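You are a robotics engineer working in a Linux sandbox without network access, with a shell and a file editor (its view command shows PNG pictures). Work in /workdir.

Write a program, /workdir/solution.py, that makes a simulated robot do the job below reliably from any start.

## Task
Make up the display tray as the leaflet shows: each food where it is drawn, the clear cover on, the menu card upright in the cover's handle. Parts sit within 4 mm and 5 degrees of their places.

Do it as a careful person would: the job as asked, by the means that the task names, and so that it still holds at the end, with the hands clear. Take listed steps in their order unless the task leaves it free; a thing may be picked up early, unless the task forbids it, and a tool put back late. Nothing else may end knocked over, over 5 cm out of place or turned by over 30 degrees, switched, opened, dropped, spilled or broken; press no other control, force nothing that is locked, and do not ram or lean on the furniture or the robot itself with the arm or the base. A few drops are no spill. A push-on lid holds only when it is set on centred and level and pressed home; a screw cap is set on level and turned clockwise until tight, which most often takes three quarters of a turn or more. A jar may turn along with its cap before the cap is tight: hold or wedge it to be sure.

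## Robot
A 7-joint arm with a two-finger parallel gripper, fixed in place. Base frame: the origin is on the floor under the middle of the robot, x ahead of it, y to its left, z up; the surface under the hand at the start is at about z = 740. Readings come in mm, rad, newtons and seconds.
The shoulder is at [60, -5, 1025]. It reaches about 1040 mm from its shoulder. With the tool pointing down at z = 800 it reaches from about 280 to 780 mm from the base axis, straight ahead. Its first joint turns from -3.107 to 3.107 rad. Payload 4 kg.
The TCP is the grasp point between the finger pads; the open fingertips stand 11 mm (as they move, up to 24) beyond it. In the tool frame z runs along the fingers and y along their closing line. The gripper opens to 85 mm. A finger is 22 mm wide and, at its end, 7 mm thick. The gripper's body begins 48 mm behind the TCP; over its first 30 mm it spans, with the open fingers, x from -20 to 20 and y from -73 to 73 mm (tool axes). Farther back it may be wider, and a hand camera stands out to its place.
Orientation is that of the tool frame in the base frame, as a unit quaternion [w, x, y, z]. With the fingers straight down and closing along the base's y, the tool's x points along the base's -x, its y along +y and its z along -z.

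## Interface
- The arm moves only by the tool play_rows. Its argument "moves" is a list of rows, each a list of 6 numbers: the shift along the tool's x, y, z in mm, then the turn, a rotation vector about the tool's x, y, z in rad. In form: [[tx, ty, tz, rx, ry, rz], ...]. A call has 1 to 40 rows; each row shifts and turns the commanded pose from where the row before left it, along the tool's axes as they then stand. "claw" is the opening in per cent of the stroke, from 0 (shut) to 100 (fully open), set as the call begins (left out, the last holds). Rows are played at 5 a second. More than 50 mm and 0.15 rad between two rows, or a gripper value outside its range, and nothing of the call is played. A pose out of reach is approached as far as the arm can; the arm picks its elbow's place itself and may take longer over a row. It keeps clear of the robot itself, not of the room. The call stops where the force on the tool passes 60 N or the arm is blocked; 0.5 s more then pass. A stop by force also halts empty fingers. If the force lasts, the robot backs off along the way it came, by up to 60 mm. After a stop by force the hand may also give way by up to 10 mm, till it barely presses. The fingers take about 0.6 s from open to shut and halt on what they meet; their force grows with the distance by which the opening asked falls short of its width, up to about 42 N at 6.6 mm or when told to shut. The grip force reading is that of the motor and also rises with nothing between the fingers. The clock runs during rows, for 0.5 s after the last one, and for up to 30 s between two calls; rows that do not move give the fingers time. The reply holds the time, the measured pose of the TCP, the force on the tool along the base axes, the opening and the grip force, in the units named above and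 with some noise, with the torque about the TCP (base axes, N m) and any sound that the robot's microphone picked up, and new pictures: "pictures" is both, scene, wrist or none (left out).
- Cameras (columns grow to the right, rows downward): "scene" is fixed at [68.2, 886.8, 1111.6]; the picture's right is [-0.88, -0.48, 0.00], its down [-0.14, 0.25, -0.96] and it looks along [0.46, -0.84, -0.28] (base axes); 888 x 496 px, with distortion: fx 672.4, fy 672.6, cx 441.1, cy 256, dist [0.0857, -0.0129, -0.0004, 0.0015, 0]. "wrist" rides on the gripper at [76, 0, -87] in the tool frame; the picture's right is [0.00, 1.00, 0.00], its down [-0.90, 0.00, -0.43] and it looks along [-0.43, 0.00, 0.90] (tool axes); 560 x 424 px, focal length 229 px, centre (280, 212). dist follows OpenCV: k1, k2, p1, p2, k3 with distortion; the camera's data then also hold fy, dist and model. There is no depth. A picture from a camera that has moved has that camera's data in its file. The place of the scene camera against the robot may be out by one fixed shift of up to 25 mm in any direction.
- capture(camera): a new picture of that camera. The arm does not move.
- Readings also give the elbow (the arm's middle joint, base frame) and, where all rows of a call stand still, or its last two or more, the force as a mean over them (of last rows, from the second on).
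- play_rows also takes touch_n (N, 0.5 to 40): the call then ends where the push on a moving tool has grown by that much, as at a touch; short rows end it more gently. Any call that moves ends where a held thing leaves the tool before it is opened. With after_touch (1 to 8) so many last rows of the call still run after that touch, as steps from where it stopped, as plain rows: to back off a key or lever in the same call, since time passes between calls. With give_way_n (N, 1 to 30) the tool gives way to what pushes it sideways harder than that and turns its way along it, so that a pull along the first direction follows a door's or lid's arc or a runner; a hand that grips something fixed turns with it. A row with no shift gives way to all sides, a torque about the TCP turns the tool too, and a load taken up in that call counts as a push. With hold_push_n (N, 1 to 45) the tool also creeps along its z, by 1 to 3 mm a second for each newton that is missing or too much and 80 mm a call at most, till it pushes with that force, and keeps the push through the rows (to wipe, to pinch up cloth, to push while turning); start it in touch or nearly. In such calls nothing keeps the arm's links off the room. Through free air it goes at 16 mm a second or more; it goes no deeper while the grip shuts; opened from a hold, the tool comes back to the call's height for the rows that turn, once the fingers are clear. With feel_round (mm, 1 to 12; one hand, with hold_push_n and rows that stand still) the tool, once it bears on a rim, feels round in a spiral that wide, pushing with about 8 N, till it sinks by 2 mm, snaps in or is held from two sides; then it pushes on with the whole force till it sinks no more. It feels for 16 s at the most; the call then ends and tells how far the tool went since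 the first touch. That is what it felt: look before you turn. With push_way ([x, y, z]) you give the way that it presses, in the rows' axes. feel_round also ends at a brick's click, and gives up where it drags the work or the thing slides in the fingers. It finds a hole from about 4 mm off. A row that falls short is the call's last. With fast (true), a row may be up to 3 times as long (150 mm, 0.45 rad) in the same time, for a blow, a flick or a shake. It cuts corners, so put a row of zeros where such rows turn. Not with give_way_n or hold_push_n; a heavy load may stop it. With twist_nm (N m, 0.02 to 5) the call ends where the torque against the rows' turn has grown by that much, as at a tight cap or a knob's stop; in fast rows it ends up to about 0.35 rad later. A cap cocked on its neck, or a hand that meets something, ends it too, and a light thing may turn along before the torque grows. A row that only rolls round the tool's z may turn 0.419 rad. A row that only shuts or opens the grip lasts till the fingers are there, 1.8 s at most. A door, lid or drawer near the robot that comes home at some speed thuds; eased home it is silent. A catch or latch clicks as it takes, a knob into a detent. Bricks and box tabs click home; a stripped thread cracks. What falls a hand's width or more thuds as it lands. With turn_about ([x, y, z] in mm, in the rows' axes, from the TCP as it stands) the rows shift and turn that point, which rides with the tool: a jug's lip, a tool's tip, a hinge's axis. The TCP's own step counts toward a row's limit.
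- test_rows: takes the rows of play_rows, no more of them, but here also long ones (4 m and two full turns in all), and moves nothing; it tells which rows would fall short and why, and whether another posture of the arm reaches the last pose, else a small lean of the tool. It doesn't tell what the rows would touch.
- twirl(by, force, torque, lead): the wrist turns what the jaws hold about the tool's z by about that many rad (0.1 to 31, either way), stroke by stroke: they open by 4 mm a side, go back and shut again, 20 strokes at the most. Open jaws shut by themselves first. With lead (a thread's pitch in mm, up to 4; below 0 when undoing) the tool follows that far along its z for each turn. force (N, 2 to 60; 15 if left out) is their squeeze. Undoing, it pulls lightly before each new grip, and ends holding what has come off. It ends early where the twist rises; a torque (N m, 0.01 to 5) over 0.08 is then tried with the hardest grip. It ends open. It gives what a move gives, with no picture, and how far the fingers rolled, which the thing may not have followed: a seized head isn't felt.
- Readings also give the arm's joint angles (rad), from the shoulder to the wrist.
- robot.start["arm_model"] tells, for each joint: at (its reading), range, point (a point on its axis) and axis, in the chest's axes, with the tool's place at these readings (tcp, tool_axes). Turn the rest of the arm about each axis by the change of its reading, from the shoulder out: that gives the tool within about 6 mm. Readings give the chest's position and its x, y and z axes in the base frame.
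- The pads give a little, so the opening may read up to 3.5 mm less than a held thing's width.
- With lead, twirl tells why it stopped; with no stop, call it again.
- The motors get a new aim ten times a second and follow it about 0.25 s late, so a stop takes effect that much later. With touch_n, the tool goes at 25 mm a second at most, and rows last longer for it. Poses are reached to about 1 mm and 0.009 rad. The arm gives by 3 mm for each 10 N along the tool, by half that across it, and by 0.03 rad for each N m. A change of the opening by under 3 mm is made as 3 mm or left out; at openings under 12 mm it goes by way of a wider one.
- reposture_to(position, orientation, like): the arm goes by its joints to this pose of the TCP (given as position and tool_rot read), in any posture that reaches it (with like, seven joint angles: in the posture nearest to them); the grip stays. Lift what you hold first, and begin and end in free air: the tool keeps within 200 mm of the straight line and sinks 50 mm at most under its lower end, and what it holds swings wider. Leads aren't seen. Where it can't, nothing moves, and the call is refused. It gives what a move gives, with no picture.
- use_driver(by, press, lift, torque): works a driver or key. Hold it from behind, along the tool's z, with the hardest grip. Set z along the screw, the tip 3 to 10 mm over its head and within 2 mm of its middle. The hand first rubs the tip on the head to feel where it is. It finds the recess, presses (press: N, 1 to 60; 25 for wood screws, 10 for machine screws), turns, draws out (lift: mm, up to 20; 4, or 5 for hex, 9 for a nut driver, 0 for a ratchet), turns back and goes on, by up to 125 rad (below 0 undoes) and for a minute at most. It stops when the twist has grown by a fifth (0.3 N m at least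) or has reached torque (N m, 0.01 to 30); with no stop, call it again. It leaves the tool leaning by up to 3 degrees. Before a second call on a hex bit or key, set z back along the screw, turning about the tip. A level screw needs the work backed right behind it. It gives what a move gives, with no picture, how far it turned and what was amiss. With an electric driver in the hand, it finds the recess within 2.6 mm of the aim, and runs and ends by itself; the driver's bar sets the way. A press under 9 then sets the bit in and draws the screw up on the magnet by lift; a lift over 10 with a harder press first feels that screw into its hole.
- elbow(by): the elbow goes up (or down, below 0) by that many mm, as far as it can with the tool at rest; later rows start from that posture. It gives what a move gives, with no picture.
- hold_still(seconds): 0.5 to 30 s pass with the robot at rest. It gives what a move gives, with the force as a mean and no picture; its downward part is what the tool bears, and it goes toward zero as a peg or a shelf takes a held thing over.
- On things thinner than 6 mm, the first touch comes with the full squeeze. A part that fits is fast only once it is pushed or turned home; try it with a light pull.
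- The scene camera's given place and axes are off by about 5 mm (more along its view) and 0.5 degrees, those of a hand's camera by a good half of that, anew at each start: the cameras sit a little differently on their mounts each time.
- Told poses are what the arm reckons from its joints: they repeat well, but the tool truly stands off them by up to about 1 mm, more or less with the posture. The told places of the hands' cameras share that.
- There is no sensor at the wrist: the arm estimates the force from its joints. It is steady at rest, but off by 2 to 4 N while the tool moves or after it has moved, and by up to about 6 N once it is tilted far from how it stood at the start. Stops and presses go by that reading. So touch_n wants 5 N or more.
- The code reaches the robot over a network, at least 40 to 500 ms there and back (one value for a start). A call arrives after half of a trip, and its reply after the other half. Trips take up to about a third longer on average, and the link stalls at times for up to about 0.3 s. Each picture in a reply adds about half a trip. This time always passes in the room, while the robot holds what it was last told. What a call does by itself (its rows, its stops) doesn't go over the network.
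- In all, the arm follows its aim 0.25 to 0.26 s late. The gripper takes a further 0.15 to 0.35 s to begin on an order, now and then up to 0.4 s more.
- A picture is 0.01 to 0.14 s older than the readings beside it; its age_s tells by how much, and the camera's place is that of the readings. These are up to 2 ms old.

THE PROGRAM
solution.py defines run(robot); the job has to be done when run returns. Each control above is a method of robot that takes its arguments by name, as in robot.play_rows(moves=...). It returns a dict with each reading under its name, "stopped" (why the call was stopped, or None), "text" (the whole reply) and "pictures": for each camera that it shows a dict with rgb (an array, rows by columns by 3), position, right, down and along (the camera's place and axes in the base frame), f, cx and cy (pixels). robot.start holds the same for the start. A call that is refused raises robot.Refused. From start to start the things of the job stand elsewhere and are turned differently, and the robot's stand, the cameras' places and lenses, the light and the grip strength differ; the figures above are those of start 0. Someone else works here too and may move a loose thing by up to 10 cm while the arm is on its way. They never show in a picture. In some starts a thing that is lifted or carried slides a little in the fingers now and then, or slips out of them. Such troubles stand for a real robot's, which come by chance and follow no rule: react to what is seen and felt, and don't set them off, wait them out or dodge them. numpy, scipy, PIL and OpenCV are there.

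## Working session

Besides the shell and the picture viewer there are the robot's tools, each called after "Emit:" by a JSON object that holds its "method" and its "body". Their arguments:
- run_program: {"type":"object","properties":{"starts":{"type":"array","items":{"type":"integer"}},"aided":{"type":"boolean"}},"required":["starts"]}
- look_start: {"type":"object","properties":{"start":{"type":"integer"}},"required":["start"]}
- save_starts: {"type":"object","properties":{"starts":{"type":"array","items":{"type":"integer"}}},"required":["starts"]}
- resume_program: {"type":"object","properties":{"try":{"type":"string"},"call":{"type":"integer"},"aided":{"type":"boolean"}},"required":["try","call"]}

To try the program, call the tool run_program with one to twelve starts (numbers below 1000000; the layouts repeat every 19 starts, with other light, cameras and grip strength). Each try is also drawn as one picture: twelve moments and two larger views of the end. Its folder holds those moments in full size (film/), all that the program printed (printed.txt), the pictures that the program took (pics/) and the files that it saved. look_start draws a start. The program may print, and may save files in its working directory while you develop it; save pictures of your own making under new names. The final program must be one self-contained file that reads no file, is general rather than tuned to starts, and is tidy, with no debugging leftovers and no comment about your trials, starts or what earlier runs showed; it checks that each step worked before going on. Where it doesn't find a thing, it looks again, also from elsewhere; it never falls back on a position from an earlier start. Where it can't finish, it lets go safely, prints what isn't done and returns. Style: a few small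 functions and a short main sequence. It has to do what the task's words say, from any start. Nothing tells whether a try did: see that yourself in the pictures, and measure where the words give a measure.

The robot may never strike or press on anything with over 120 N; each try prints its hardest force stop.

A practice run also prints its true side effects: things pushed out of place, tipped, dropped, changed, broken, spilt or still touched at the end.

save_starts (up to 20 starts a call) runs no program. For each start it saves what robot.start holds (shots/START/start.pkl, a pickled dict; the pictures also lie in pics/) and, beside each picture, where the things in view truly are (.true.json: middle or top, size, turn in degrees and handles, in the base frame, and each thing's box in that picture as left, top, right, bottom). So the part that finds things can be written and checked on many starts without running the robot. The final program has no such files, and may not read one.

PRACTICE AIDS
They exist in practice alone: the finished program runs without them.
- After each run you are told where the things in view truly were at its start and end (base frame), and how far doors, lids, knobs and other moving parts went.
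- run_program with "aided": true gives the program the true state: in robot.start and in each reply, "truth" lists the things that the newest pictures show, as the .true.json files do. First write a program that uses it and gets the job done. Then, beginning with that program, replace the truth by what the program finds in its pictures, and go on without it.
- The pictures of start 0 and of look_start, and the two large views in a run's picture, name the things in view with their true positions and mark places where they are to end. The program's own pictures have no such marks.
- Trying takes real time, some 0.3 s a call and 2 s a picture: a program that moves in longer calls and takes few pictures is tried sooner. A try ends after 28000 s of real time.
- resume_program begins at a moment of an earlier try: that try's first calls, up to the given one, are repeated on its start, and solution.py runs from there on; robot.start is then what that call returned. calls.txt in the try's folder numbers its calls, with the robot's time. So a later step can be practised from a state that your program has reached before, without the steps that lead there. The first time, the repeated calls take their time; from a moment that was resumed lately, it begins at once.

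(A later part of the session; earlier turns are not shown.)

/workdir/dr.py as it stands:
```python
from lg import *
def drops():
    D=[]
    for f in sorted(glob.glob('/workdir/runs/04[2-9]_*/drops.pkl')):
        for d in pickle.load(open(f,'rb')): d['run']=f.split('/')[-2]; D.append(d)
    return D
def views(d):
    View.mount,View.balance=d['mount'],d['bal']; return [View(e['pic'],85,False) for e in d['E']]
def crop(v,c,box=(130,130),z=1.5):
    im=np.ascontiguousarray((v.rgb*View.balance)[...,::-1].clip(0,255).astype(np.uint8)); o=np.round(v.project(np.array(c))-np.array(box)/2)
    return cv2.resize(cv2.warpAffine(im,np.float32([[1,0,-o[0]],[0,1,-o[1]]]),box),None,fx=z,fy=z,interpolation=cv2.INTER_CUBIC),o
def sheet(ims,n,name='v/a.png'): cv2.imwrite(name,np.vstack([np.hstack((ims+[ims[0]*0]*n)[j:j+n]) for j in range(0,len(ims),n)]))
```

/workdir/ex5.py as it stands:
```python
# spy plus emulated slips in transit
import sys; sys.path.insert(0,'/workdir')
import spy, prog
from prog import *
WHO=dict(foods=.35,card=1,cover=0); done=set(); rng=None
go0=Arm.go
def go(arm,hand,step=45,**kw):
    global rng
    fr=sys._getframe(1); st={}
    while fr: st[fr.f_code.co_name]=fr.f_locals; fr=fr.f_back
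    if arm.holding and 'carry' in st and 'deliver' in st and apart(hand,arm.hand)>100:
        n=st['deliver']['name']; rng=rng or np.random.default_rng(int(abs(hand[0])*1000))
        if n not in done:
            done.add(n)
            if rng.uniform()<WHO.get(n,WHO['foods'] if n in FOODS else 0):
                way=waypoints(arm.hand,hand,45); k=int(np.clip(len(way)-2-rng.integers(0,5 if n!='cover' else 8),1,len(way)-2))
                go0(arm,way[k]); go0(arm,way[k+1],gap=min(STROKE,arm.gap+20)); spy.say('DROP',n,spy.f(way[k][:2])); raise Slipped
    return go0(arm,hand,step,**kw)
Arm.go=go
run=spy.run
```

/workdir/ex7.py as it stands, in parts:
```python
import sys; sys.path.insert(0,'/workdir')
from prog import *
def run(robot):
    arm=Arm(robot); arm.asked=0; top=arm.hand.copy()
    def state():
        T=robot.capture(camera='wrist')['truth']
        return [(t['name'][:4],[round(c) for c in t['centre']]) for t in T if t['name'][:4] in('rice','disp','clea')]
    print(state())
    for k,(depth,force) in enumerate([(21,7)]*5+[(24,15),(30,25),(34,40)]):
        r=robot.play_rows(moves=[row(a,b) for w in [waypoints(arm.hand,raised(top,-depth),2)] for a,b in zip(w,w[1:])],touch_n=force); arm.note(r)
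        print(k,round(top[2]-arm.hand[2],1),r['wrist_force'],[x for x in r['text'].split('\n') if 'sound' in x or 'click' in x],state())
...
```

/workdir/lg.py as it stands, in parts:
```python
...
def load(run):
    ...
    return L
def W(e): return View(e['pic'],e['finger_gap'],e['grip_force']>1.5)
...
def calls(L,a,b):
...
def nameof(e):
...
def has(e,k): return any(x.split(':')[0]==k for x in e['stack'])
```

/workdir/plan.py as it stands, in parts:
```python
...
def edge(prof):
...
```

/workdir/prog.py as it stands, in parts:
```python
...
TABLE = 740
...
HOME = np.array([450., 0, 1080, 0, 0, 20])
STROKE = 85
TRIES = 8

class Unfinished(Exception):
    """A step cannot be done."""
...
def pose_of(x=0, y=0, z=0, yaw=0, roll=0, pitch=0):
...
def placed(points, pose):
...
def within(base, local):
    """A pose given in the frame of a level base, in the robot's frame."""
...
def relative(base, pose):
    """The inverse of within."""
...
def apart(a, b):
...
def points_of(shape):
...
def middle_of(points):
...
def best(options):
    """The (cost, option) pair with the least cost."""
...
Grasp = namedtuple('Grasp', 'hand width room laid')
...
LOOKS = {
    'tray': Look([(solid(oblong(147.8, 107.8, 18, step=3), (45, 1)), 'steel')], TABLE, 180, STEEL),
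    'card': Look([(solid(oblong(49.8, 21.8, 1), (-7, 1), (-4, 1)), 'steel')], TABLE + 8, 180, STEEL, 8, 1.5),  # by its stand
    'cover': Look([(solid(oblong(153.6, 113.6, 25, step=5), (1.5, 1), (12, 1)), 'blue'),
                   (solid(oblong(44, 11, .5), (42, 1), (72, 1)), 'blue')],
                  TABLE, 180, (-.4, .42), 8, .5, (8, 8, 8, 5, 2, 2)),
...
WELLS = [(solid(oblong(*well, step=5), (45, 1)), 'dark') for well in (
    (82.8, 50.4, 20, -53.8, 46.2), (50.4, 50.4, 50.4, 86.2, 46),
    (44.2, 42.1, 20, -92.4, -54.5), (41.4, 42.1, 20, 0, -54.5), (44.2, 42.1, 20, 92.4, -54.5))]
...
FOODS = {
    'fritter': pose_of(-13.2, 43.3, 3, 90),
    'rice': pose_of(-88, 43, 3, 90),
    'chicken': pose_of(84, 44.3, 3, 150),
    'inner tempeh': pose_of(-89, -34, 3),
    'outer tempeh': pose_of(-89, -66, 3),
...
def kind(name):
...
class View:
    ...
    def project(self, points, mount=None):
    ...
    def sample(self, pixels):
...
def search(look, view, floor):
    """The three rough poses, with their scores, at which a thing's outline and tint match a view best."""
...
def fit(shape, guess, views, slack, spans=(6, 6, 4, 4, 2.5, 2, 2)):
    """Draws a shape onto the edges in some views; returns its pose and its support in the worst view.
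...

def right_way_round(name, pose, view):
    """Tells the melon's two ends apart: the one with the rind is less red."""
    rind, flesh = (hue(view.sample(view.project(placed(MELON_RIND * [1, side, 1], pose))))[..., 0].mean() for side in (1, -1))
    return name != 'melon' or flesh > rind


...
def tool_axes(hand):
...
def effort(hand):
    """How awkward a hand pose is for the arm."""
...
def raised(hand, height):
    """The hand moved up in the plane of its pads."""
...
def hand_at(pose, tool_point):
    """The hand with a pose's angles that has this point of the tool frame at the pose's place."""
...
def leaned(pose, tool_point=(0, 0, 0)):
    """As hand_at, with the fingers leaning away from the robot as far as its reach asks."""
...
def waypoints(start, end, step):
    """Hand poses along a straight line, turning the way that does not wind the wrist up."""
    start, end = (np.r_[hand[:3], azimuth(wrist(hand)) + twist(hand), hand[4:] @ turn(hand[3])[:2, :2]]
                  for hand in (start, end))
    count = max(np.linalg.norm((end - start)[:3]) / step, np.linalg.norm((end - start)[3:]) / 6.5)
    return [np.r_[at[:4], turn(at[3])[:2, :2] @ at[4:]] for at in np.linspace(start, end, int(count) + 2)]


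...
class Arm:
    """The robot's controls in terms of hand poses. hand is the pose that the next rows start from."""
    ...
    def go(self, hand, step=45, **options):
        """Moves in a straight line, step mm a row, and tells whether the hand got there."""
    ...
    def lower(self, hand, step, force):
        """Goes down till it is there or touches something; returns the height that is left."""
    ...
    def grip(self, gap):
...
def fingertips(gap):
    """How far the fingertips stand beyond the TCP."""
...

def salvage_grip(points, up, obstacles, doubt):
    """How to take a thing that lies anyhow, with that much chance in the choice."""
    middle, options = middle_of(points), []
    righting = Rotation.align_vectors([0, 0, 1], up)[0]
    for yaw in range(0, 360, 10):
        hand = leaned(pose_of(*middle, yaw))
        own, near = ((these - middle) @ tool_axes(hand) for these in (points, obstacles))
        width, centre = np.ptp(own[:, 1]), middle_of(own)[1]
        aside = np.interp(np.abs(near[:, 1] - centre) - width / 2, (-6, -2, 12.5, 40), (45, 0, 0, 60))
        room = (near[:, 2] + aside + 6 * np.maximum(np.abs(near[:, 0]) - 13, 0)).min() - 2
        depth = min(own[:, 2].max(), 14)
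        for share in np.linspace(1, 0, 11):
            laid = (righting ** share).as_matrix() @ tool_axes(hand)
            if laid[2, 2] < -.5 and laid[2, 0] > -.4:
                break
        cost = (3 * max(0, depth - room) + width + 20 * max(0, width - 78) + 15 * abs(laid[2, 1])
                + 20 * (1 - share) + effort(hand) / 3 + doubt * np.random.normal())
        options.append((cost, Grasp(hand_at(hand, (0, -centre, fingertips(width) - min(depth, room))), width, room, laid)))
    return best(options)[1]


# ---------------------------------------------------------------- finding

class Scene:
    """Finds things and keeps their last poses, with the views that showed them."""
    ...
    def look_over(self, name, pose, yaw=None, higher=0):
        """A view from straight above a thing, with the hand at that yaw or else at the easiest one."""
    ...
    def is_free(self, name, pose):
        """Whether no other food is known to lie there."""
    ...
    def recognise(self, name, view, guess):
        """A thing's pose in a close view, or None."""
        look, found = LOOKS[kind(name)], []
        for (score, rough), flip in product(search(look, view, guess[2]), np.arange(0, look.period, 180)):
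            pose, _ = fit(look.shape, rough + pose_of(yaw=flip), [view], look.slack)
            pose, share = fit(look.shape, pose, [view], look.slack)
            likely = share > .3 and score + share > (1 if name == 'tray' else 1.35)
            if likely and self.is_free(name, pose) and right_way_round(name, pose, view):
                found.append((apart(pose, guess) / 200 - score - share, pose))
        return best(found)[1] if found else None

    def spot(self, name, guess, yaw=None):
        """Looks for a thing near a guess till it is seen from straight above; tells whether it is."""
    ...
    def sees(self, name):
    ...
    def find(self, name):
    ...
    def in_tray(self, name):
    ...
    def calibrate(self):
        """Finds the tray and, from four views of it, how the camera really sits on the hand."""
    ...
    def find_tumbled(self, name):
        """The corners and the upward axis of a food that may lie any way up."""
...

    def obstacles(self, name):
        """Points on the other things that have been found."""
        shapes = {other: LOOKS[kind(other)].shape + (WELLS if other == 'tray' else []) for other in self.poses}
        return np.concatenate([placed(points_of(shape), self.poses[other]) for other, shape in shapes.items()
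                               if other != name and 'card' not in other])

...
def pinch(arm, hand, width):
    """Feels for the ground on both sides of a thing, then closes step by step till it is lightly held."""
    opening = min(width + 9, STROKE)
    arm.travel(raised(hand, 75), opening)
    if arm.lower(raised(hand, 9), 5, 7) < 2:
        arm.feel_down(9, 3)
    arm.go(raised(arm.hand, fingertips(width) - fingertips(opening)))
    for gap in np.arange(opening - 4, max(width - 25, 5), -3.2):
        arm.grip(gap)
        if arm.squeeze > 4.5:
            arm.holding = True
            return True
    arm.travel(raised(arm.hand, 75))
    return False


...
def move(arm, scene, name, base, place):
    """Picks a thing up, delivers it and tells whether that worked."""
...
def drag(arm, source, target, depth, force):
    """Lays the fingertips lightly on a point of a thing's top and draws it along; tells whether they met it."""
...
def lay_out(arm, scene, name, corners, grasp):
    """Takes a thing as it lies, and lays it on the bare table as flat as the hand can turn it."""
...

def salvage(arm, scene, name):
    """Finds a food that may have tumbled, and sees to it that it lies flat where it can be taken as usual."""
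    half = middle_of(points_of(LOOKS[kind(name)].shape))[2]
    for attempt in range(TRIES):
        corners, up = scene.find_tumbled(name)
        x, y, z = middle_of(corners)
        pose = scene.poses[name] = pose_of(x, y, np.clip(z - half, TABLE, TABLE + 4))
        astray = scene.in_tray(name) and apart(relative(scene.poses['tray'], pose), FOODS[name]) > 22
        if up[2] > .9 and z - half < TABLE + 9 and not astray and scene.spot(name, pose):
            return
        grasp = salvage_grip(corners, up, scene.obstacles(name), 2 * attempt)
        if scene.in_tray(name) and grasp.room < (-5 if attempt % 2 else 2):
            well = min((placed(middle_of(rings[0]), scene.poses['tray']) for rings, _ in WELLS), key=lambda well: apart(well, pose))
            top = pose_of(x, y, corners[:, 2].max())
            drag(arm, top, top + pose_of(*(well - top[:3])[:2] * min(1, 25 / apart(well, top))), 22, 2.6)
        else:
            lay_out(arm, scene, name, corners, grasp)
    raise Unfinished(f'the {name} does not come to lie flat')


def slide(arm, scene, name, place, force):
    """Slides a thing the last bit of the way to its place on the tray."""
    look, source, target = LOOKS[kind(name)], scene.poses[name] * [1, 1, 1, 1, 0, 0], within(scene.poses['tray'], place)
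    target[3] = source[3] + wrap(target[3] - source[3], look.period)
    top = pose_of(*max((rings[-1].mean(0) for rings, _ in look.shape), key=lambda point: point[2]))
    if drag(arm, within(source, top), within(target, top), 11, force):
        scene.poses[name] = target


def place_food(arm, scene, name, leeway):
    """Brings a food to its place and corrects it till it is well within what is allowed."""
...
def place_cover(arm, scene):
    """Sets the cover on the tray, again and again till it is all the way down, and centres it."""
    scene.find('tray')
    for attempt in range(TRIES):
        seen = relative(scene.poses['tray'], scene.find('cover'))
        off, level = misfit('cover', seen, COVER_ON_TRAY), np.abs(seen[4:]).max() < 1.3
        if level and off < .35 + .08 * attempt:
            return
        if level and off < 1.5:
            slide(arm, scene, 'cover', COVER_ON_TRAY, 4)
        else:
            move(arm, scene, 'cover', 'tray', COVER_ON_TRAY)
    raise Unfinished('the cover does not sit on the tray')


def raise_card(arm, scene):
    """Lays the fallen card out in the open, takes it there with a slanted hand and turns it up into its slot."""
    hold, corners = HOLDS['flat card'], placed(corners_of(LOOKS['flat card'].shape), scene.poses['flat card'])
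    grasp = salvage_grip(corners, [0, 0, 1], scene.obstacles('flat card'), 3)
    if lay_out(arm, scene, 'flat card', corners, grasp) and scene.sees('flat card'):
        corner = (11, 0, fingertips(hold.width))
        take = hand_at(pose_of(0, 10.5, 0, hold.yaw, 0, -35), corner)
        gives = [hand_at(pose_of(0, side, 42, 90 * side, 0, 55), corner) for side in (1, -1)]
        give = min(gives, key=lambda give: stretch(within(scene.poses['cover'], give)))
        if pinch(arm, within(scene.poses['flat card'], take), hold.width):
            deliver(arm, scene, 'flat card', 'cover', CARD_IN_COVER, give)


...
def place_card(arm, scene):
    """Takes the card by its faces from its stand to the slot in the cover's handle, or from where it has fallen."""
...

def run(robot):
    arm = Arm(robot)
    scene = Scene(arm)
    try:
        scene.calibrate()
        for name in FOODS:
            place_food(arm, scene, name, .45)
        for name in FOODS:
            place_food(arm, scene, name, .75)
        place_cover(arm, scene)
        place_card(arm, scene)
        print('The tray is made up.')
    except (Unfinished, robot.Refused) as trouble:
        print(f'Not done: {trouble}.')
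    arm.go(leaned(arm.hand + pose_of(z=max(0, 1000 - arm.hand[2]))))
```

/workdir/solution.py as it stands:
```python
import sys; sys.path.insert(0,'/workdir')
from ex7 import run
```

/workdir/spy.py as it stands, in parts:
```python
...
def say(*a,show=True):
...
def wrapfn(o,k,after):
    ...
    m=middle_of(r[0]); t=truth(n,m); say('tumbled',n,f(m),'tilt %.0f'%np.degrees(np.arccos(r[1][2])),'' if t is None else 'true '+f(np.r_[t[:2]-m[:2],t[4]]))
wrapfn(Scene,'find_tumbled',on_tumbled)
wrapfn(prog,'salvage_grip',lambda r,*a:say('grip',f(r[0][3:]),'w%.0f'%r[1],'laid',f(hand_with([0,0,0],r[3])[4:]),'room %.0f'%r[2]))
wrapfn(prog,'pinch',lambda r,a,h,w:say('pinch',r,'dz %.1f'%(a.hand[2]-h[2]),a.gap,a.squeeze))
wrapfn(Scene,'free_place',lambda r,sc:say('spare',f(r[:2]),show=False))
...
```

Emit:
{"method": "resume_program", "body": {"try": "035_start52", "call": 230, "aided": true}}

```text
start 52: the program ran to its end; ended at 476 s after 25 calls; force stops 0; side effects: show cover is still touched; picture: runs/046_start52/film.png
truly, at the start (base frame, mm): display tray middle [596.0, -171.0, 763.0], turned -12.0 degrees; rice block middle [621.0, 228.0, 763.0], turned -4.0 degrees; vegetable fritter middle [619.0, 147.0, 755.0], turned -74.0 degrees; fried chicken piece middle [610.0, 66.0, 759.0], turned 3.0 degrees; tempeh finger middle [518.0, 255.0, 753.0], turned -6.0 degrees; tempeh finger middle [517.0, 201.0, 753.0], turned -1.0 degrees; corn round middle [511.0, 137.0, 761.0], turned -94.0 degrees; watermelon block middle [508.0, 65.0, 757.0], turned -98.0 degrees; clear tray cover middle [541.0, -599.0, 776.0], turned -44.0 degrees; menu card middle [811.0, 71.0, 778.0], turned -108.0 degrees
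truly, at the end (base frame, mm): display tray middle [597.0, -171.0, 763.0], turned -12.0 degrees; rice block middle [657.0, -92.0, 762.0], turned -11.0 degrees; vegetable fritter middle [641.0, -166.0, 754.0], turned -11.0 degrees; fried chicken piece middle [624.0, -261.0, 758.0], turned 49.0 degrees; tempeh finger middle [581.0, -77.0, 753.0], turned 78.0 degrees; corn round middle [546.0, -160.0, 760.0], turned -115.0 degrees; watermelon block middle [530.0, -248.0, 756.0], turned 78.0 degrees; clear tray cover middle [595.0, -171.0, 813.0], turned -11.0 degrees; menu card middle [811.0, 71.0, 778.0], turned -108.0 degrees; leaflet middle [885.0, -229.0, 873.0], turned -88.0 degrees; card stand middle [812.0, 71.0, 751.0], turned -18.0 degrees; portion pan middle [564.0, 154.0, 746.0], turned -94.0 degrees
[('disp', [596, -171, 763]), ('rice', [656, -92, 762]), ('clea', [596, -169, 830])]
0 16.1 [-2.4, 0.5, -0.6] [] [('disp', [596, -171, 763]), ('rice', [656, -92, 762]), ('clea', [597, -170, 814])]
1 16.3 [-1.1, -0.9, -2.0] [] [('disp', [596, -171, 763]), ('rice', [656, -92, 762]), ('clea', [597, -169, 813])]
2 16.3 [1.6, -1.1, -1.8] [] [('disp', [596, -171, 763]), ('rice', [656, -92, 762]), ('clea', [596, -170, 813])]
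3 16.3 [0.7, 0.5, -0.9] [] [('disp', [596, -171, 763]), ('rice', [656, -92, 762]), ('clea', [597, -169, 813])]
4 16.1 [-1.8, -0.3, -0.6] [] [('disp', [596, -171, 763]), ('rice', [656, -92, 762]), ('clea', [597, -170, 814])]
5 16.4 [-0.2, 0.3, 2.1] [] [('disp', [596, -171, 763]), ('rice', [656, -92, 762]), ('clea', [597, -169, 813])]
6 16.4 [-5.5, 0.8, 20.3] [] [('disp', [597, -171, 763]), ('rice', [656, -92, 762]), ('clea', [596, -170, 813])]
7 16.7 [-8.1, 0.9, 24.4] [] [('disp', [597, -171, 763]), ('rice', [656, -92, 762]), ('clea', [598, -169, 813])]
```

```bash
cd /workdir && cp prog.py prog_c.py && python3 - <<'E'
s=open('prog.py').read()
def rep(a,b,n=1):
    global s
    assert s.count(a)==n,(s.count(a),a)
    s=s.replace(a,b)
# matches helper
rep('''def right_way_round(name, pose, view):''','''def matches(look, view, floor):
    """The poses at which a thing may lie in a close view, each with its merit."""
    for (score, rough), flip in product(search(look, view, floor), np.arange(0, look.period, 180)):
        pose, _ = fit(look.shape, rough + pose_of(yaw=flip), [view], look.slack)
        pose, share = fit(look.shape, pose, [view], look.slack)
        if share > .3:
            yield score + share, pose


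def right_way_round(name, pose, view):''')
rep('''        look, found = LOOKS[kind(name)], []
        for (score, rough), flip in product(search(look, view, guess[2]), np.arange(0, look.period, 180)):
            pose, _ = fit(look.shape, rough + pose_of(yaw=flip), [view], look.slack)
            pose, share = fit(look.shape, pose, [view], look.slack)
            likely = share > .3 and score + share > (1 if name == 'tray' else 1.35)
            if likely and self.is_free(name, pose) and right_way_round(name, pose, view):
                found.append((apart(pose, guess) / 200 - score - share, pose))
        return best(found)[1] if found else None
''','''        found = [(apart(pose, guess) / 200 - merit, pose) for merit, pose in matches(LOOKS[kind(name)], view, guess[2])
                 if merit > (1 if name == 'tray' else 1.35) and self.is_free(name, pose) and right_way_round(name, pose, view)]
        return best(found)[1] if found else None
''')
rep('''    def obstacles(self, name):''','''    def is_upturned(self, name):
        """Whether a food that lies flat looks more like its underside. Only the uneven ones tell."""
        if name not in ('fritter', 'chicken'):
            return False
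        look, pose = LOOKS[name], self.poses[name]
        view, top = self.look_over(name, pose), points_of(look.shape)[:, 2].max()
        upturned = look._replace(shape=[(rings[::-1, ::-1] * [1, -1, -1] + [0, 0, top], cue) for rings, cue in look.shape])
        upper, under = (max((merit for merit, at in matches(side, view, pose[2]) if apart(at, pose) < 20), default=1.2)
                        for side in (look, upturned))
        return under > upper + .05

    def foods_have_shifted(self):
        """Whether the last view of the cover shows the foods under it away from their places."""
        places = {name: within(self.poses['tray'], place) for name, place in FOODS.items()}
        return np.median([apart(fit(look.shape, place, [self.views['cover']], look.slack)[0], place)
                          for name, place in places.items() for look in [LOOKS[kind(name)]]]) > 5

    def obstacles(self, name):''')
rep('''    """How to take a thing that lies anyhow, with that much chance in the choice."""
    middle, options = middle_of(points), []
    righting = Rotation.align_vectors([0, 0, 1], up)[0]
    for yaw in range(0, 360, 10):
        hand = leaned(pose_of(*middle, yaw))
''','''    """How to take a thing that lies anyhow, with that much chance in the choice.

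    An upturned one is taken with a slanted hand, which can then tip it past its edge.
    """
    middle, options = middle_of(points), []
    for yaw in range(0, 360, 10):
        hand = leaned(pose_of(*middle, yaw, 0, SLANT if up[2] < 0 else 0))
        righting = Rotation.from_rotvec(np.pi * tool_axes(hand)[:, 1]) if up[2] < 0 else Rotation.align_vectors([0, 0, 1], up)[0]
''')
open('prog.py','w').write(s)
E
python3 - <<'E'
import sys; sys.path.insert(0,'/workdir')
from prog import *
for p in(-35,0,65): print(p,np.round(tool_axes(pose_of(pitch=p)),2).tolist())
E
```

```text
-35 [[0.82, 0.0, -0.57], [-0.0, -1.0, -0.0], [-0.57, 0.0, -0.82]]
0 [[1.0, 0.0, 0.0], [0.0, -1.0, -0.0], [0.0, 0.0, -1.0]]
65 [[0.42, -0.0, 0.91], [0.0, -1.0, -0.0], [0.91, 0.0, -0.42]]
```

```bash
cd /workdir && python3 - <<'E'
s=open('prog.py').read()
def rep(a,b,n=1):
    global s
    assert s.count(a)==n,(s.count(a),a)
    s=s.replace(a,b)
a=s.index('def salvage_grip'); b=s.index('# ---------------------------------------------------------------- finding')
s=s[:a]+'''def flattest(hand, up):
    """The tool's axes that bring a held thing nearest to level, and the share of its tilt that they take out."""
    if up[2] < 0:
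        return tool_axes(pose_of(pitch=SLANT + 100)), 1
    righting = Rotation.align_vectors([0, 0, 1], up)[0]
    for share in np.linspace(1, 0, 11):
        laid = (righting ** share).as_matrix() @ tool_axes(hand)
        if laid[2, 2] < -.5 and laid[2, 0] > -.4:
            break
    return laid, share


def salvage_grip(points, up, obstacles, doubt):
    """How to take a thing that lies anyhow, with that much chance in the choice.

    An upturned one is taken with a slanted hand, which can then tip it past its edge.
    """
    middle, options = middle_of(points), []
    for yaw in range(0, 360, 10):
        hand = leaned(pose_of(*middle, yaw, 0, SLANT if up[2] < 0 else 0))
        own, near = ((these - middle) @ tool_axes(hand) for these in (points, obstacles))
        width, centre = np.ptp(own[:, 1]), middle_of(own)[1]
        aside = np.interp(np.abs(near[:, 1] - centre) - width / 2, (-6, -2, 12, 14, 40), (45, 0, 0, 16, 58))
        room = (near[:, 2] + aside + 6 * np.maximum(np.abs(near[:, 0]) - 13, 0)).min() - 2
        depth, (laid, share) = min(own[:, 2].max(), 14), flattest(hand, up)
        cost = (3 * max(0, depth - room) + width + 20 * max(0, width - 78) + 15 * abs(laid[2, 1])
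                + 20 * (1 - share) + effort(hand) / 3 + doubt * np.random.normal())
        hand = hand_at(hand, (0, -centre, fingertips(width) - min(depth, room)))
        options.append((cost, Grasp(hand, width, room, laid)))
    return best(options)[1]


'''+s[b:]
rep('''STROKE = 85
''','''SLANT = -35                          # the pitch at which the camera just clears the table
STROKE = 85
''')
rep("hold.yaw, 0, -35), corner)","hold.yaw, 0, SLANT), corner)")
rep("90 * side, 0, 55), corner)","90 * side, 0, SLANT + 90), corner)")
rep('''        arm.grip(gap)
        if arm.squeeze > 4.5:
''','''        felt = arm.squeeze
        arm.grip(gap)
        if arm.squeeze > (1.8 if felt > 1 else 4.5):
''')
a=s.index('def salvage(arm'); b=s.index('def slide(')
s=s[:a]+'''def salvage(arm, scene, name):
    """Finds a food that may have tumbled, and sees to it that it lies flat where it can be taken as usual."""
    half, in_the_open = middle_of(points_of(LOOKS[kind(name)].shape))[2], False
    for attempt in range(TRIES):
        corners, up = scene.find_tumbled(name)
        x, y, z = middle_of(corners)
        pose = scene.poses[name] = pose_of(x, y, np.clip(z - half, TABLE, TABLE + 4))
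        wells = [placed(middle_of(rings[0]), scene.poses['tray']) for rings, _ in WELLS]
        well, place = min(wells, key=lambda well: apart(well, pose)), within(scene.poses['tray'], FOODS[name])
        hemmed_in = scene.in_tray(name) and apart(pose, place) > 22 and apart(pose, well) > 8
        flat = up[2] > .9 and z - half < TABLE + 9 and not hemmed_in
        upturned = flat and scene.is_upturned(name)
        if flat and not upturned and scene.spot(name, pose):
            return
        grasp = salvage_grip(corners, -up if upturned and in_the_open else up, scene.obstacles(name), 2 * attempt)
        if scene.in_tray(name) and apart(pose, well) > 6 and grasp.room < (-5 if attempt % 2 else 2):
            top = pose_of(x, y, corners[:, 2].max())
            drag(arm, top, top + pose_of(*(well - top[:3])[:2] * min(1.3, 25 / apart(well, top))), 22, 2.6)
        else:
            in_the_open = lay_out(arm, scene, name, corners, grasp)
    raise Unfinished(f'the {name} does not come to lie flat')


'''+s[b:]
a=s.index('def run(robot)')
s=s[:a]+'''def fill_and_cover(arm, scene):
    """Places the foods, checks them all again and covers them. If that has shaken them, it begins anew."""
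    for _ in range(3):
        for leeway, name in product((.45, .75), FOODS):
            place_food(arm, scene, name, leeway)
        parked = relative(scene.find('tray'), scene.find('cover'))
        place_cover(arm, scene)
        if not scene.foods_have_shifted():
            return
        if not any(scene.sees('cover') and move(arm, scene, 'cover', 'tray', parked) for _ in range(3)):
            break
    raise Unfinished('the foods have shifted under the cover')


def withdraw(arm):
    """Lets down whatever is still held, and lifts the hand clear."""
    if arm.holding:
        arm.holding = False
        arm.lower(raised(arm.hand, TABLE - arm.hand[2]), 3, 7)
        arm.grip(min(arm.gap + 15, STROKE))
    arm.go(leaned(arm.hand + pose_of(z=max(0, 1000 - arm.hand[2]))))


def run(robot):
    arm = Arm(robot)
    scene = Scene(arm)
    try:
        scene.calibrate()
        fill_and_cover(arm, scene)
        place_card(arm, scene)
        print('The tray is made up.')
    except (Unfinished, robot.Refused) as trouble:
        print(f'Not done: {trouble}.')
    withdraw(arm)
'''
rep('''    scene.find('tray')
    for attempt in range(TRIES):
        seen = relative(scene.poses['tray'], scene.find('cover'))
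''','''    for attempt in range(TRIES):
        seen = relative(scene.poses['tray'], scene.find('cover') if attempt else scene.poses['cover'])
''')
open('prog.py','w').write(s)
s=open('spy.py').read()
s=s.replace("wrapfn(Scene,'find_tumbled',on_tumbled)","wrapfn(Scene,'find_tumbled',on_tumbled)\nwrapfn(Scene,'is_upturned',lambda r,sc,n:r and say('upturned',n))\nwrapfn(Scene,'foods_have_shifted',lambda r,sc:r and say('SHIFTED'))")
open('spy.py','w').write(s)
E
printf "import sys; sys.path.insert(0,'/workdir')\nfrom ex5 import run\n" > solution.py; sed -i 's/^WHO=.*; done/WHO=dict(foods=.35,card=0,cover=0); done/' ex5.py; python3 -c "import prog"; sed -n 25,35p runs/044_start65/calls.txt
```

```text
25 71.4 s play_rows
26 74.2 s play_rows
27 76.9 s play_rows
28 79.6 s play_rows
29 81.2 s play_rows
30 82.3 s play_rows
31 86.5 s play_rows
32 87.9 s play_rows
33 90.5 s play_rows
34 91.6 s play_rows
35 93.5 s play_rows
```

Emit:
{"method": "run_program", "body": {"starts": [65,62], "aided": true}}

```text
start 65: the program ran to its end; ended at 919 s after 431 calls; force stops 0; side effects: none; picture: runs/047_start65/film.png
truly, at the start (base frame, mm): display tray middle [540.0, 45.0, 763.0], turned 68.0 degrees; rice block middle [585.0, 510.0, 763.0], turned 2.0 degrees; vegetable fritter middle [592.0, 429.0, 755.0], turned -68.0 degrees; fried chicken piece middle [591.0, 347.0, 759.0], turned 9.0 degrees; tempeh finger middle [480.0, 526.0, 753.0], turned 0.0 degrees; tempeh finger middle [484.0, 472.0, 753.0], turned 5.0 degrees; corn round middle [485.0, 408.0, 761.0], turned -88.0 degrees; watermelon block middle [490.0, 336.0, 757.0], turned -92.0 degrees; clear tray cover middle [650.0, -312.0, 776.0], turned 80.0 degrees; menu card middle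 [704.0, 389.0, 778.0], turned -116.0 degrees; portion pan middle [536.0, 430.0, 746.0], turned -88.0 degrees; card stand middle [705.0, 389.0, 751.0], turned -26.0 degrees
truly, at the end (base frame, mm): display tray middle [539.0, 43.0, 763.0], turned 68.0 degrees; rice block middle [474.0, 117.0, 762.0], turned 68.0 degrees; vegetable fritter middle [544.0, 88.0, 754.0], turned 68.0 degrees; fried chicken piece middle [629.0, 49.0, 758.0], turned 138.0 degrees; tempeh finger middle [444.0, 44.0, 753.0], turned -23.0 degrees; tempeh finger middle [432.0, 15.0, 753.0], turned -23.0 degrees; corn round middle [520.0, -4.0, 760.0], turned -89.0 degrees; watermelon block middle [602.0, -39.0, 756.0], turned 158.0 degrees; clear tray cover middle [540.0, 43.0, 813.0], turned 68.0 degrees; menu card middle [540.0, 42.0, 865.0], turned 158.0 degrees; portion pan middle [536.0, 430.0, 746.0], turned -88.0 degrees; card stand middle [704.0, 389.0, 751.0], turned -26.0 degrees; leaflet middle [897.0, 61.0, 873.0], turned -91.0 degrees
87 DROP chicken (629 109)
91 move failed chicken 73.6
103 tumbled chicken (642 32 769) tilt 40 true (-5 -1 142)
103 grip (70 0 0) w46 laid (4 40) room -18
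125 nudge True (-3 25)
131 tumbled chicken (640 43 760) tilt 20 true (-6 -2 180)
135 find chicken (-0.9 -1.4 1.0 -9.4) tilt 180
135 chicken (1.0 -10.4 110.3) true (3.2 -11.6 120.0 180.0)
151 find chicken (-2.3 -3.0 0.0 -11.2) tilt 180
151 chicken (-0.4 -1.8 -1.4) true (-3.1 -4.5 10.0 180.0)
163 DROP inner tempeh (445 80)
167 move failed inner tempeh 53.3
173 tumbled inner tempeh (441 26 753) tilt 3 true (-1 -0 0)
236 melon (-0.5 -3.8 -0.3) true (0 -3.7 0.0 0.0)
284 corn (1.2 0.7 -3.7) true (0.9 0.7 -3.7 0.0)
303 no chicken at (635 51)
315 survey 480
317 find chicken (-3.4 -3.1 1.0 -10.3) tilt 180
317 chicken (-0.1 -2.3 -0.2) true (-2.8 -5.0 10.0 180.0)
357 ! place_card ['go', 'travel', 'carry'] 2: the held thing left the tool; the commande [] (704 387 883) 0.0
362 move failed card 8.1
368 card None true (22.4 382.2 -87.0 0.0)
386 survey 480
400 survey 390
428 card (-0.1 -0.6 0.2 0.8) true (0.4 -0.9 0.0 1.0)
The tray is made up.
429 END 36.00: fri 1.0/0, ric 1.3/0, chi 5.8/10/t180, inn 0.9/1, out 0.3/1, mel 1.4/0, cor 0.3/3, cov 1.0/0, car 1.4/0

start 62: the program ran to its end; ended at 712 s after 352 calls; force stops 0; side effects: show chicken broken; picture: runs/047_start62/film.png
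truly, at the start (base frame, mm): display tray middle [579.0, 43.0, 763.0], turned -86.0 degrees; rice block middle [624.0, 433.0, 763.0], turned -14.0 degrees; vegetable fritter middle [608.0, 353.0, 755.0], turned -84.0 degrees; fried chicken piece middle [585.0, 275.0, 759.0], turned -7.0 degrees; tempeh finger middle [528.0, 477.0, 753.0], turned -16.0 degrees; tempeh finger middle [517.0, 424.0, 753.0], turned -11.0 degrees; corn round middle [500.0, 362.0, 761.0], turned -104.0 degrees; watermelon block middle [485.0, 292.0, 757.0], turned -108.0 degrees; clear tray cover middle [484.0, -294.0, 776.0], turned 111.0 degrees; menu card middle [734.0, 353.0, 778.0], turned -99.0 degrees
truly, at the end (base frame, mm): display tray middle [579.0, 43.0, 763.0], turned -86.0 degrees; rice block middle [670.0, 5.0, 762.0], turned -87.0 degrees; fried chicken piece middle [312.0, 543.0, 755.0], turned 54.0 degrees; tempeh finger middle [528.0, 477.0, 753.0], turned -16.0 degrees; tempeh finger middle [517.0, 424.0, 753.0], turned -11.0 degrees; corn round middle [500.0, 362.0, 761.0], turned -104.0 degrees; watermelon block middle [485.0, 292.0, 757.0], turned -108.0 degrees; clear tray cover middle [484.0, -294.0, 776.0], turned 111.0 degrees; menu card middle [734.0, 353.0, 778.0], turned -99.0 degrees; portion pan middle [555.0, 369.0, 746.0], turned -104.0 degrees
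28 ! fill_and_cover:fritter ['pick_up:fritter', 'move:fritter'] 7: the held thing left the tool; the commande [] (608 352 769) 44.8
52 DROP rice (651 183)
56 move failed rice 79.6
68 tumbled rice (623 208 769) tilt 24 true (-1 0 153)
68 grip (300 0 0) w58 laid (-2 24) room 40
101 pinch True dz 2.1 52.0 6.8
104 ! fill_and_cover:rice ['go', 'travel', 'lay_out:rice'] 19: the held thing left the tool; the command [] (336 510 897) 50.0
107 ! fill_and_cover:rice ['go', 'lower', 'lay_out:rice'] 16: the force on the tool changed by as much  [] (335 510 775) 50.0
116 tumbled rice (329 519 760) tilt 3 true (-1 1 180)
118 find rice (-0.2 0.3 0.6 -0.1) tilt 180
136 find rice (-0.8 0.1 0.0 0.1) tilt 180
150 DROP chicken (554 195)
154 move failed chicken 73.2
166 tumbled chicken (547 208 761) tilt 41 true (-2 -4 180)
166 grip (350 0 0) w44 laid (39 14) room 22
197 pinch True dz 1.9 40.8 5.6
211 tumbled chicken (333 525 755) tilt 2 true (-1 6 180)
213 upturned chicken
213 grip (180 0 -35) w48 laid (0 65) room 573
246 pinch True dz 3.6 42.0 6.5
260 tumbled chicken (343 396 754) tilt 0 true (4 1 0)
264 no chicken at (343 396)
264 grip (60 0 0) w47 laid (0 0) room 79
298 pinch True dz 2.1 39.2 14.3
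312 tumbled chicken (313 541 754) tilt 3 true (4 1 0)
314 upturned chicken
314 grip (50 3 -25) w46 laid (0 65) room 285
344 pinch True dz 3.0 42.8 2.3
Not done: row 19 steps farther than a row can; nothing moved.
347 ! withdraw ['go', 'lower', 'withdraw'] 38: the force on the tool changed by as much  [] (314 542 766) 42.4
349 END 145.19: fri 1.5/1, ric 1.3/1/t180, chi 580.8/80, inn 371.8/15, out 341.8/15, mel 204.3/112, cor 278.5/8, cov 352.1/17, car 357.3/77/t2
```

```bash
cd /workdir && cat > t35.py <<'E'
from dr import *
ims=[]
def flipped(look):
    top=points_of(look.shape)[:,2].max()
    return look._replace(shape=[(r[::-1,::-1]*[1,-1,-1]+[0,0,top],c) for r,c in look.shape])
for p,ii in (('047_start65',(133,135,151,303,317)),('047_start62',(138,213,262,264,314))):
    L=load(p)
    for i in ii:
        e=L[i-1]; v=W(e); t=[q for m,q in e['truth'] if m=='chicken'][0]; g=e['poses'].get('chicken',t*[1,1,1,1,0,0]); look=LOOKS['chicken']; o=[]
        for lk in (look,flipped(look)):
            m=[(round(a,2),np.round(relative(t*[1,1,1,1,0,0],b)[:4]).tolist()) for a,b in matches(lk,v,g[2]) if apart(b,t)<20]; o.append(max(m) if m else None)
        print(p,i,int(t[4]),'z',t[2],round(g[2],1),o)
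        ims.append(crop(v,t[:3]+[0,0,15],(110,110),2.3)[0])
sheet(ims,5,'tmp.png')
E
python3 t35.py | sed 's/np.float64//g'
```

```text
047_start65 133 180 z 743.0 744.0 [((1.53), [-1.0, -2.0, 1.0, 346.0]), ((1.51), [0.0, 1.0, 1.0, 362.0])]
047_start65 135 180 z 743.0 744.0 [((1.48), [-1.0, -1.0, 1.0, 350.0]), ((1.53), [-0.0, 2.0, 1.0, 362.0])]
047_start65 151 180 z 743.0 743.0 [((1.37), [-2.0, -3.0, 0.0, -11.0]), ((1.52), [-2.0, 0.0, 0.0, 1.0])]
047_start65 303 180 z 743.0 743.0 [((1.36), [-3.0, -4.0, 0.0, -11.0]), ((1.49), [-2.0, -0.0, 0.0, 0.0])]
047_start65 317 180 z 743.0 743.0 [((1.48), [-3.0, -3.0, 0.0, -10.0]), ((1.45), [-2.0, -0.0, 0.0, 1.0])]
047_start62 138 0 z 744.0 744.0 [None, ((0.93), [-11.0, -2.0, 0.0, 180.0])]
047_start62 213 180 z 740.0 740.0 [None, ((1.3), [-0.0, 1.0, 0.0, -2.0])]
047_start62 262 0 z 740.0 740.0 [((1.2), [0.0, 1.0, 0.0, -0.0]), ((1.14), [-3.0, 4.0, 0.0, 9.0])]
047_start62 264 0 z 740.0 740.0 [((1.17), [0.0, 1.0, 0.0, -0.0]), None]
047_start62 314 0 z 740.0 740.0 [((1.14), [-0.0, 1.0, 0.0, -0.0]), None]
```

View /workdir/tmp.png

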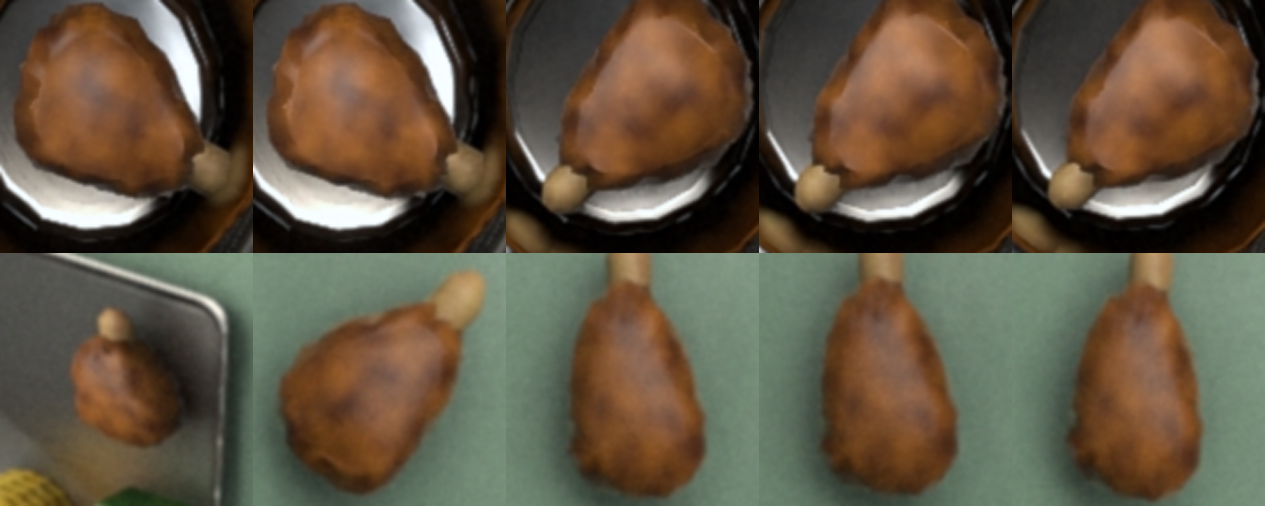

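```bash
cd /workdir && cat > t36.py <<'E'
from dr import *
ims=[]
for p in ('047_start65','047_start62'):
    L=load(p); k=0
    for i,e in enumerate(L,1):
        if 'pic' in e and nameof(e)=='chicken' and has(e,'look_over'):
            v=W(e); t=[q for m,q in e['truth'] if m=='chicken']
            if not t or apart(v.place,t[0])>40: continue
            t=t[0]; k+=1
            if k>5: break
            g=np.indices((250,250)).T.astype(float); P=placed(np.dstack([(g[...,0]-125)*.4,-(g[...,1]-125)*.4,np.full((250,250),15.)]),t*[1,1,1,1,0,0])
            im=np.ascontiguousarray(v.sample(v.project(P))[...,::-1].clip(0,255).astype(np.uint8))
            o=LOOKS['chicken'].shape[0][0][2][:,:2]*[1,-1 if t[4]<90 else 1]/.4+125
            for q in o[::2]: cv2.circle(im,tuple(np.int32(q)),1,(255,255,0),-1)
            cv2.putText(im,'%d t%d'%(i,t[4]),(5,15),0,.5,(0,255,255)); ims.append(im)
    ims+= [ims[0]*0]*(-len(ims)%5)
sheet(ims,5,'tmp.png')
L=load('047_start62'); calls(L,190,199); calls(L,240,250)
E
python3 t36.py | cut -c1-150
```

```text
190 398 play >place_food>salvage>lay_out>pinch>feel_down>play [546. 207. 772.] 53.2 0.2 [-1. -2.  2.] 
191 399 play >place_food>salvage>lay_out>pinch>feel_down>play [546. 207. 772.] 53.2 0.1 [-1. -2.  2.] 
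192 400 play >place_food>salvage>lay_out>pinch>feel_down>play [546. 207. 772.] 53.6 0.1 [-2. -2.  4.] 
193 401 play over>place_food>salvage>lay_out>pinch>go>go>play [546. 207. 772.] 53.2 0.1 [-1. -2.  3.] 
194 403 play cover>place_food>salvage>lay_out>pinch>grip>play [546. 208. 773.] 49.6 1.4 [-0.  0.  3.] 
195 406 play cover>place_food>salvage>lay_out>pinch>grip>play [546. 208. 773.] 46.0 0.9 [-1. -1.  3.] 
196 408 play cover>place_food>salvage>lay_out>pinch>grip>play [546. 206. 771.] 42.8 0.0 [-2. -2. -1.] 8: the held thing left the tool; th
197 411 play cover>place_food>salvage>lay_out>pinch>grip>play [546. 206. 771.] 40.8 5.6 [-3. -1.  1.] 
198 413 play _and_cover>place_food>salvage>lay_out>go>go>play [546. 206. 820.] 40.8 5.4 [ 1. -2. -2.] 
199 414 play ver>place_food>salvage>lay_out>travel>go>go>play [546. 206. 880.] 40.8 5.1 [ 1. -1. -2.] 
240 493 play >place_food>salvage>lay_out>pinch>feel_down>play [329. 526. 762.] 57.6 0.9 [-3. -3.  4.] 
241 494 play over>place_food>salvage>lay_out>pinch>go>go>play [329. 526. 762.] 57.6 0.4 [-2. -2.  1.] 
242 497 play cover>place_food>salvage>lay_out>pinch>grip>play [328. 526. 763.] 51.2 0.1 [-3. -2.  2.] 
243 499 play cover>place_food>salvage>lay_out>pinch>grip>play [328. 526. 764.] 49.6 0.1 [-3. -2.  4.] 
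244 501 play cover>place_food>salvage>lay_out>pinch>grip>play [328. 526. 764.] 46.8 0.1 [-2. -1.  5.] 
245 504 play cover>place_food>salvage>lay_out>pinch>grip>play [328. 526. 764.] 42.8 3.7 [-1. -2.  1.] 8: the held thing left the tool; th
246 506 play cover>place_food>salvage>lay_out>pinch>grip>play [328. 526. 765.] 42.0 6.5 [-2. -2.  0.] 
247 508 play _and_cover>place_food>salvage>lay_out>go>go>play [328. 526. 815.] 42.0 6.8 [-1. -2. -1.] 
248 509 play ver>place_food>salvage>lay_out>travel>go>go>play [328. 526. 874.] 42.0 6.9 [-0. -3. -2.] 
249 513 play ver>place_food>salvage>lay_out>travel>go>go>play [350. 415. 909.] 42.0 6.9 [-2.  1. -0.] 
250 514 play ver>place_food>salvage>lay_out>travel>go>go>play [350. 415. 838.] 42.0 7.1 [-2. -1. -2.] 
```

View /workdir/tmp.png

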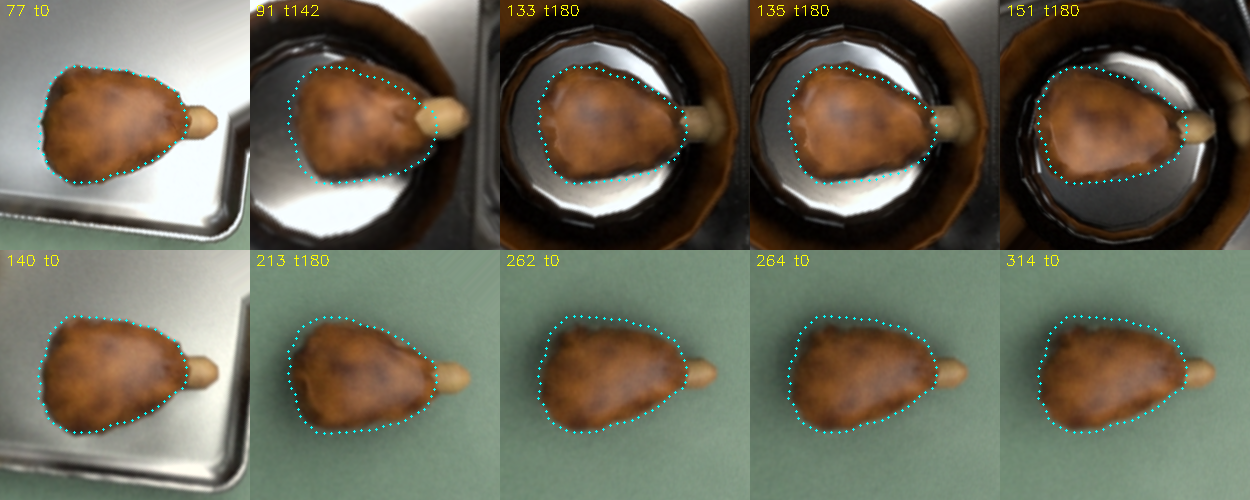

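```bash
cd /workdir && python3 - <<'E'
s=open('prog.py').read()
def rep(a,b,n=1):
    global s
    assert s.count(a)==n,(s.count(a),a)
    s=s.replace(a,b)
rep('''        felt = arm.squeeze
        arm.grip(gap)
        if arm.squeeze > (1.8 if felt > 1 else 4.5):
''','''        arm.grip(gap)
        if arm.squeeze > 2:
''')
rep('''        upper, under = (max((merit for merit, at in matches(side, view, pose[2]) if apart(at, pose) < 20), default=1.2)
                        for side in (look, upturned))
        return under > upper + .05
''','''        upper, under = (max((merit for merit, at in matches(side, view, pose[2]) if apart(at, pose) < 20), default=0)
                        for side in (look, upturned))
        return under > max(upper - .08, 1.15)
''')
rep('''    count = max(np.linalg.norm((end - start)[:3]) / step, np.linalg.norm((end - start)[3:]) / 6.5)
''','''    lean = max(30, np.linalg.norm(start[4:]), np.linalg.norm(end[4:]))
    count = max(np.linalg.norm((end - start)[:3]) / step, np.linalg.norm((end - start)[3:]) * lean / 195)
''')
rep('''        found = [(apart(pose, guess) / 200 - merit, pose) for merit, pose in matches(LOOKS[kind(name)], view, guess[2])
                 if merit > (1 if name == 'tray' else 1.35) and self.is_free(name, pose) and right_way_round(name, pose, view)]
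''','''        least = 1 if name == 'tray' else 1.15 if name in FOODS and guess[2] < TABLE + 2 else 1.35
        found = [(apart(pose, guess) / 200 - merit, pose) for merit, pose in matches(LOOKS[kind(name)], view, guess[2])
                 if merit > least and self.is_free(name, pose) and right_way_round(name, pose, view)]
''')
open('prog.py','w').write(s)
E
cat > t37.py <<'E'
from prog import *
rng=np.random.default_rng(0); m=0
for _ in range(1500):
    a,b=(pose_of(rng.uniform(300,700),rng.uniform(-500,500),900,rng.uniform(-180,180),*rng.uniform(-1,1,2)*(rng.choice([10,45,60]),rng.choice([10,45,70]))) for _ in range(2))
    w=waypoints(a,b,45); r=np.array(list(map(row,w,w[1:]))); m=max(m,np.linalg.norm(r[:,3:],axis=1).max())
print(m)
E
python3 t37.py
cat > ex8.py <<'E'
# cover and card only (no foods), with emulated drops
import sys; sys.path.insert(0,'/workdir')
import spy, prog, ex5
from prog import *
def main(robot):
    arm=Arm(robot); scene=Scene(arm)
    try:
        scene.calibrate(); scene.find('cover'); place_cover(arm,scene); 
        if ex5.WHO['card']: place_card(arm,scene)
        print('done')
    except (Unfinished, robot.Refused) as t: print('Not done',t)
    withdraw(arm)
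def run(robot): spy.run(robot,main)
E
sed -i 's/^WHO=.*; done/WHO=dict(foods=0,card=1,cover=0); done/' ex5.py;printf "import sys; sys.path.insert(0,'/workdir')\nfrom ex8 import run\n" > solution.py
```

```text
0.13265946427433606
```

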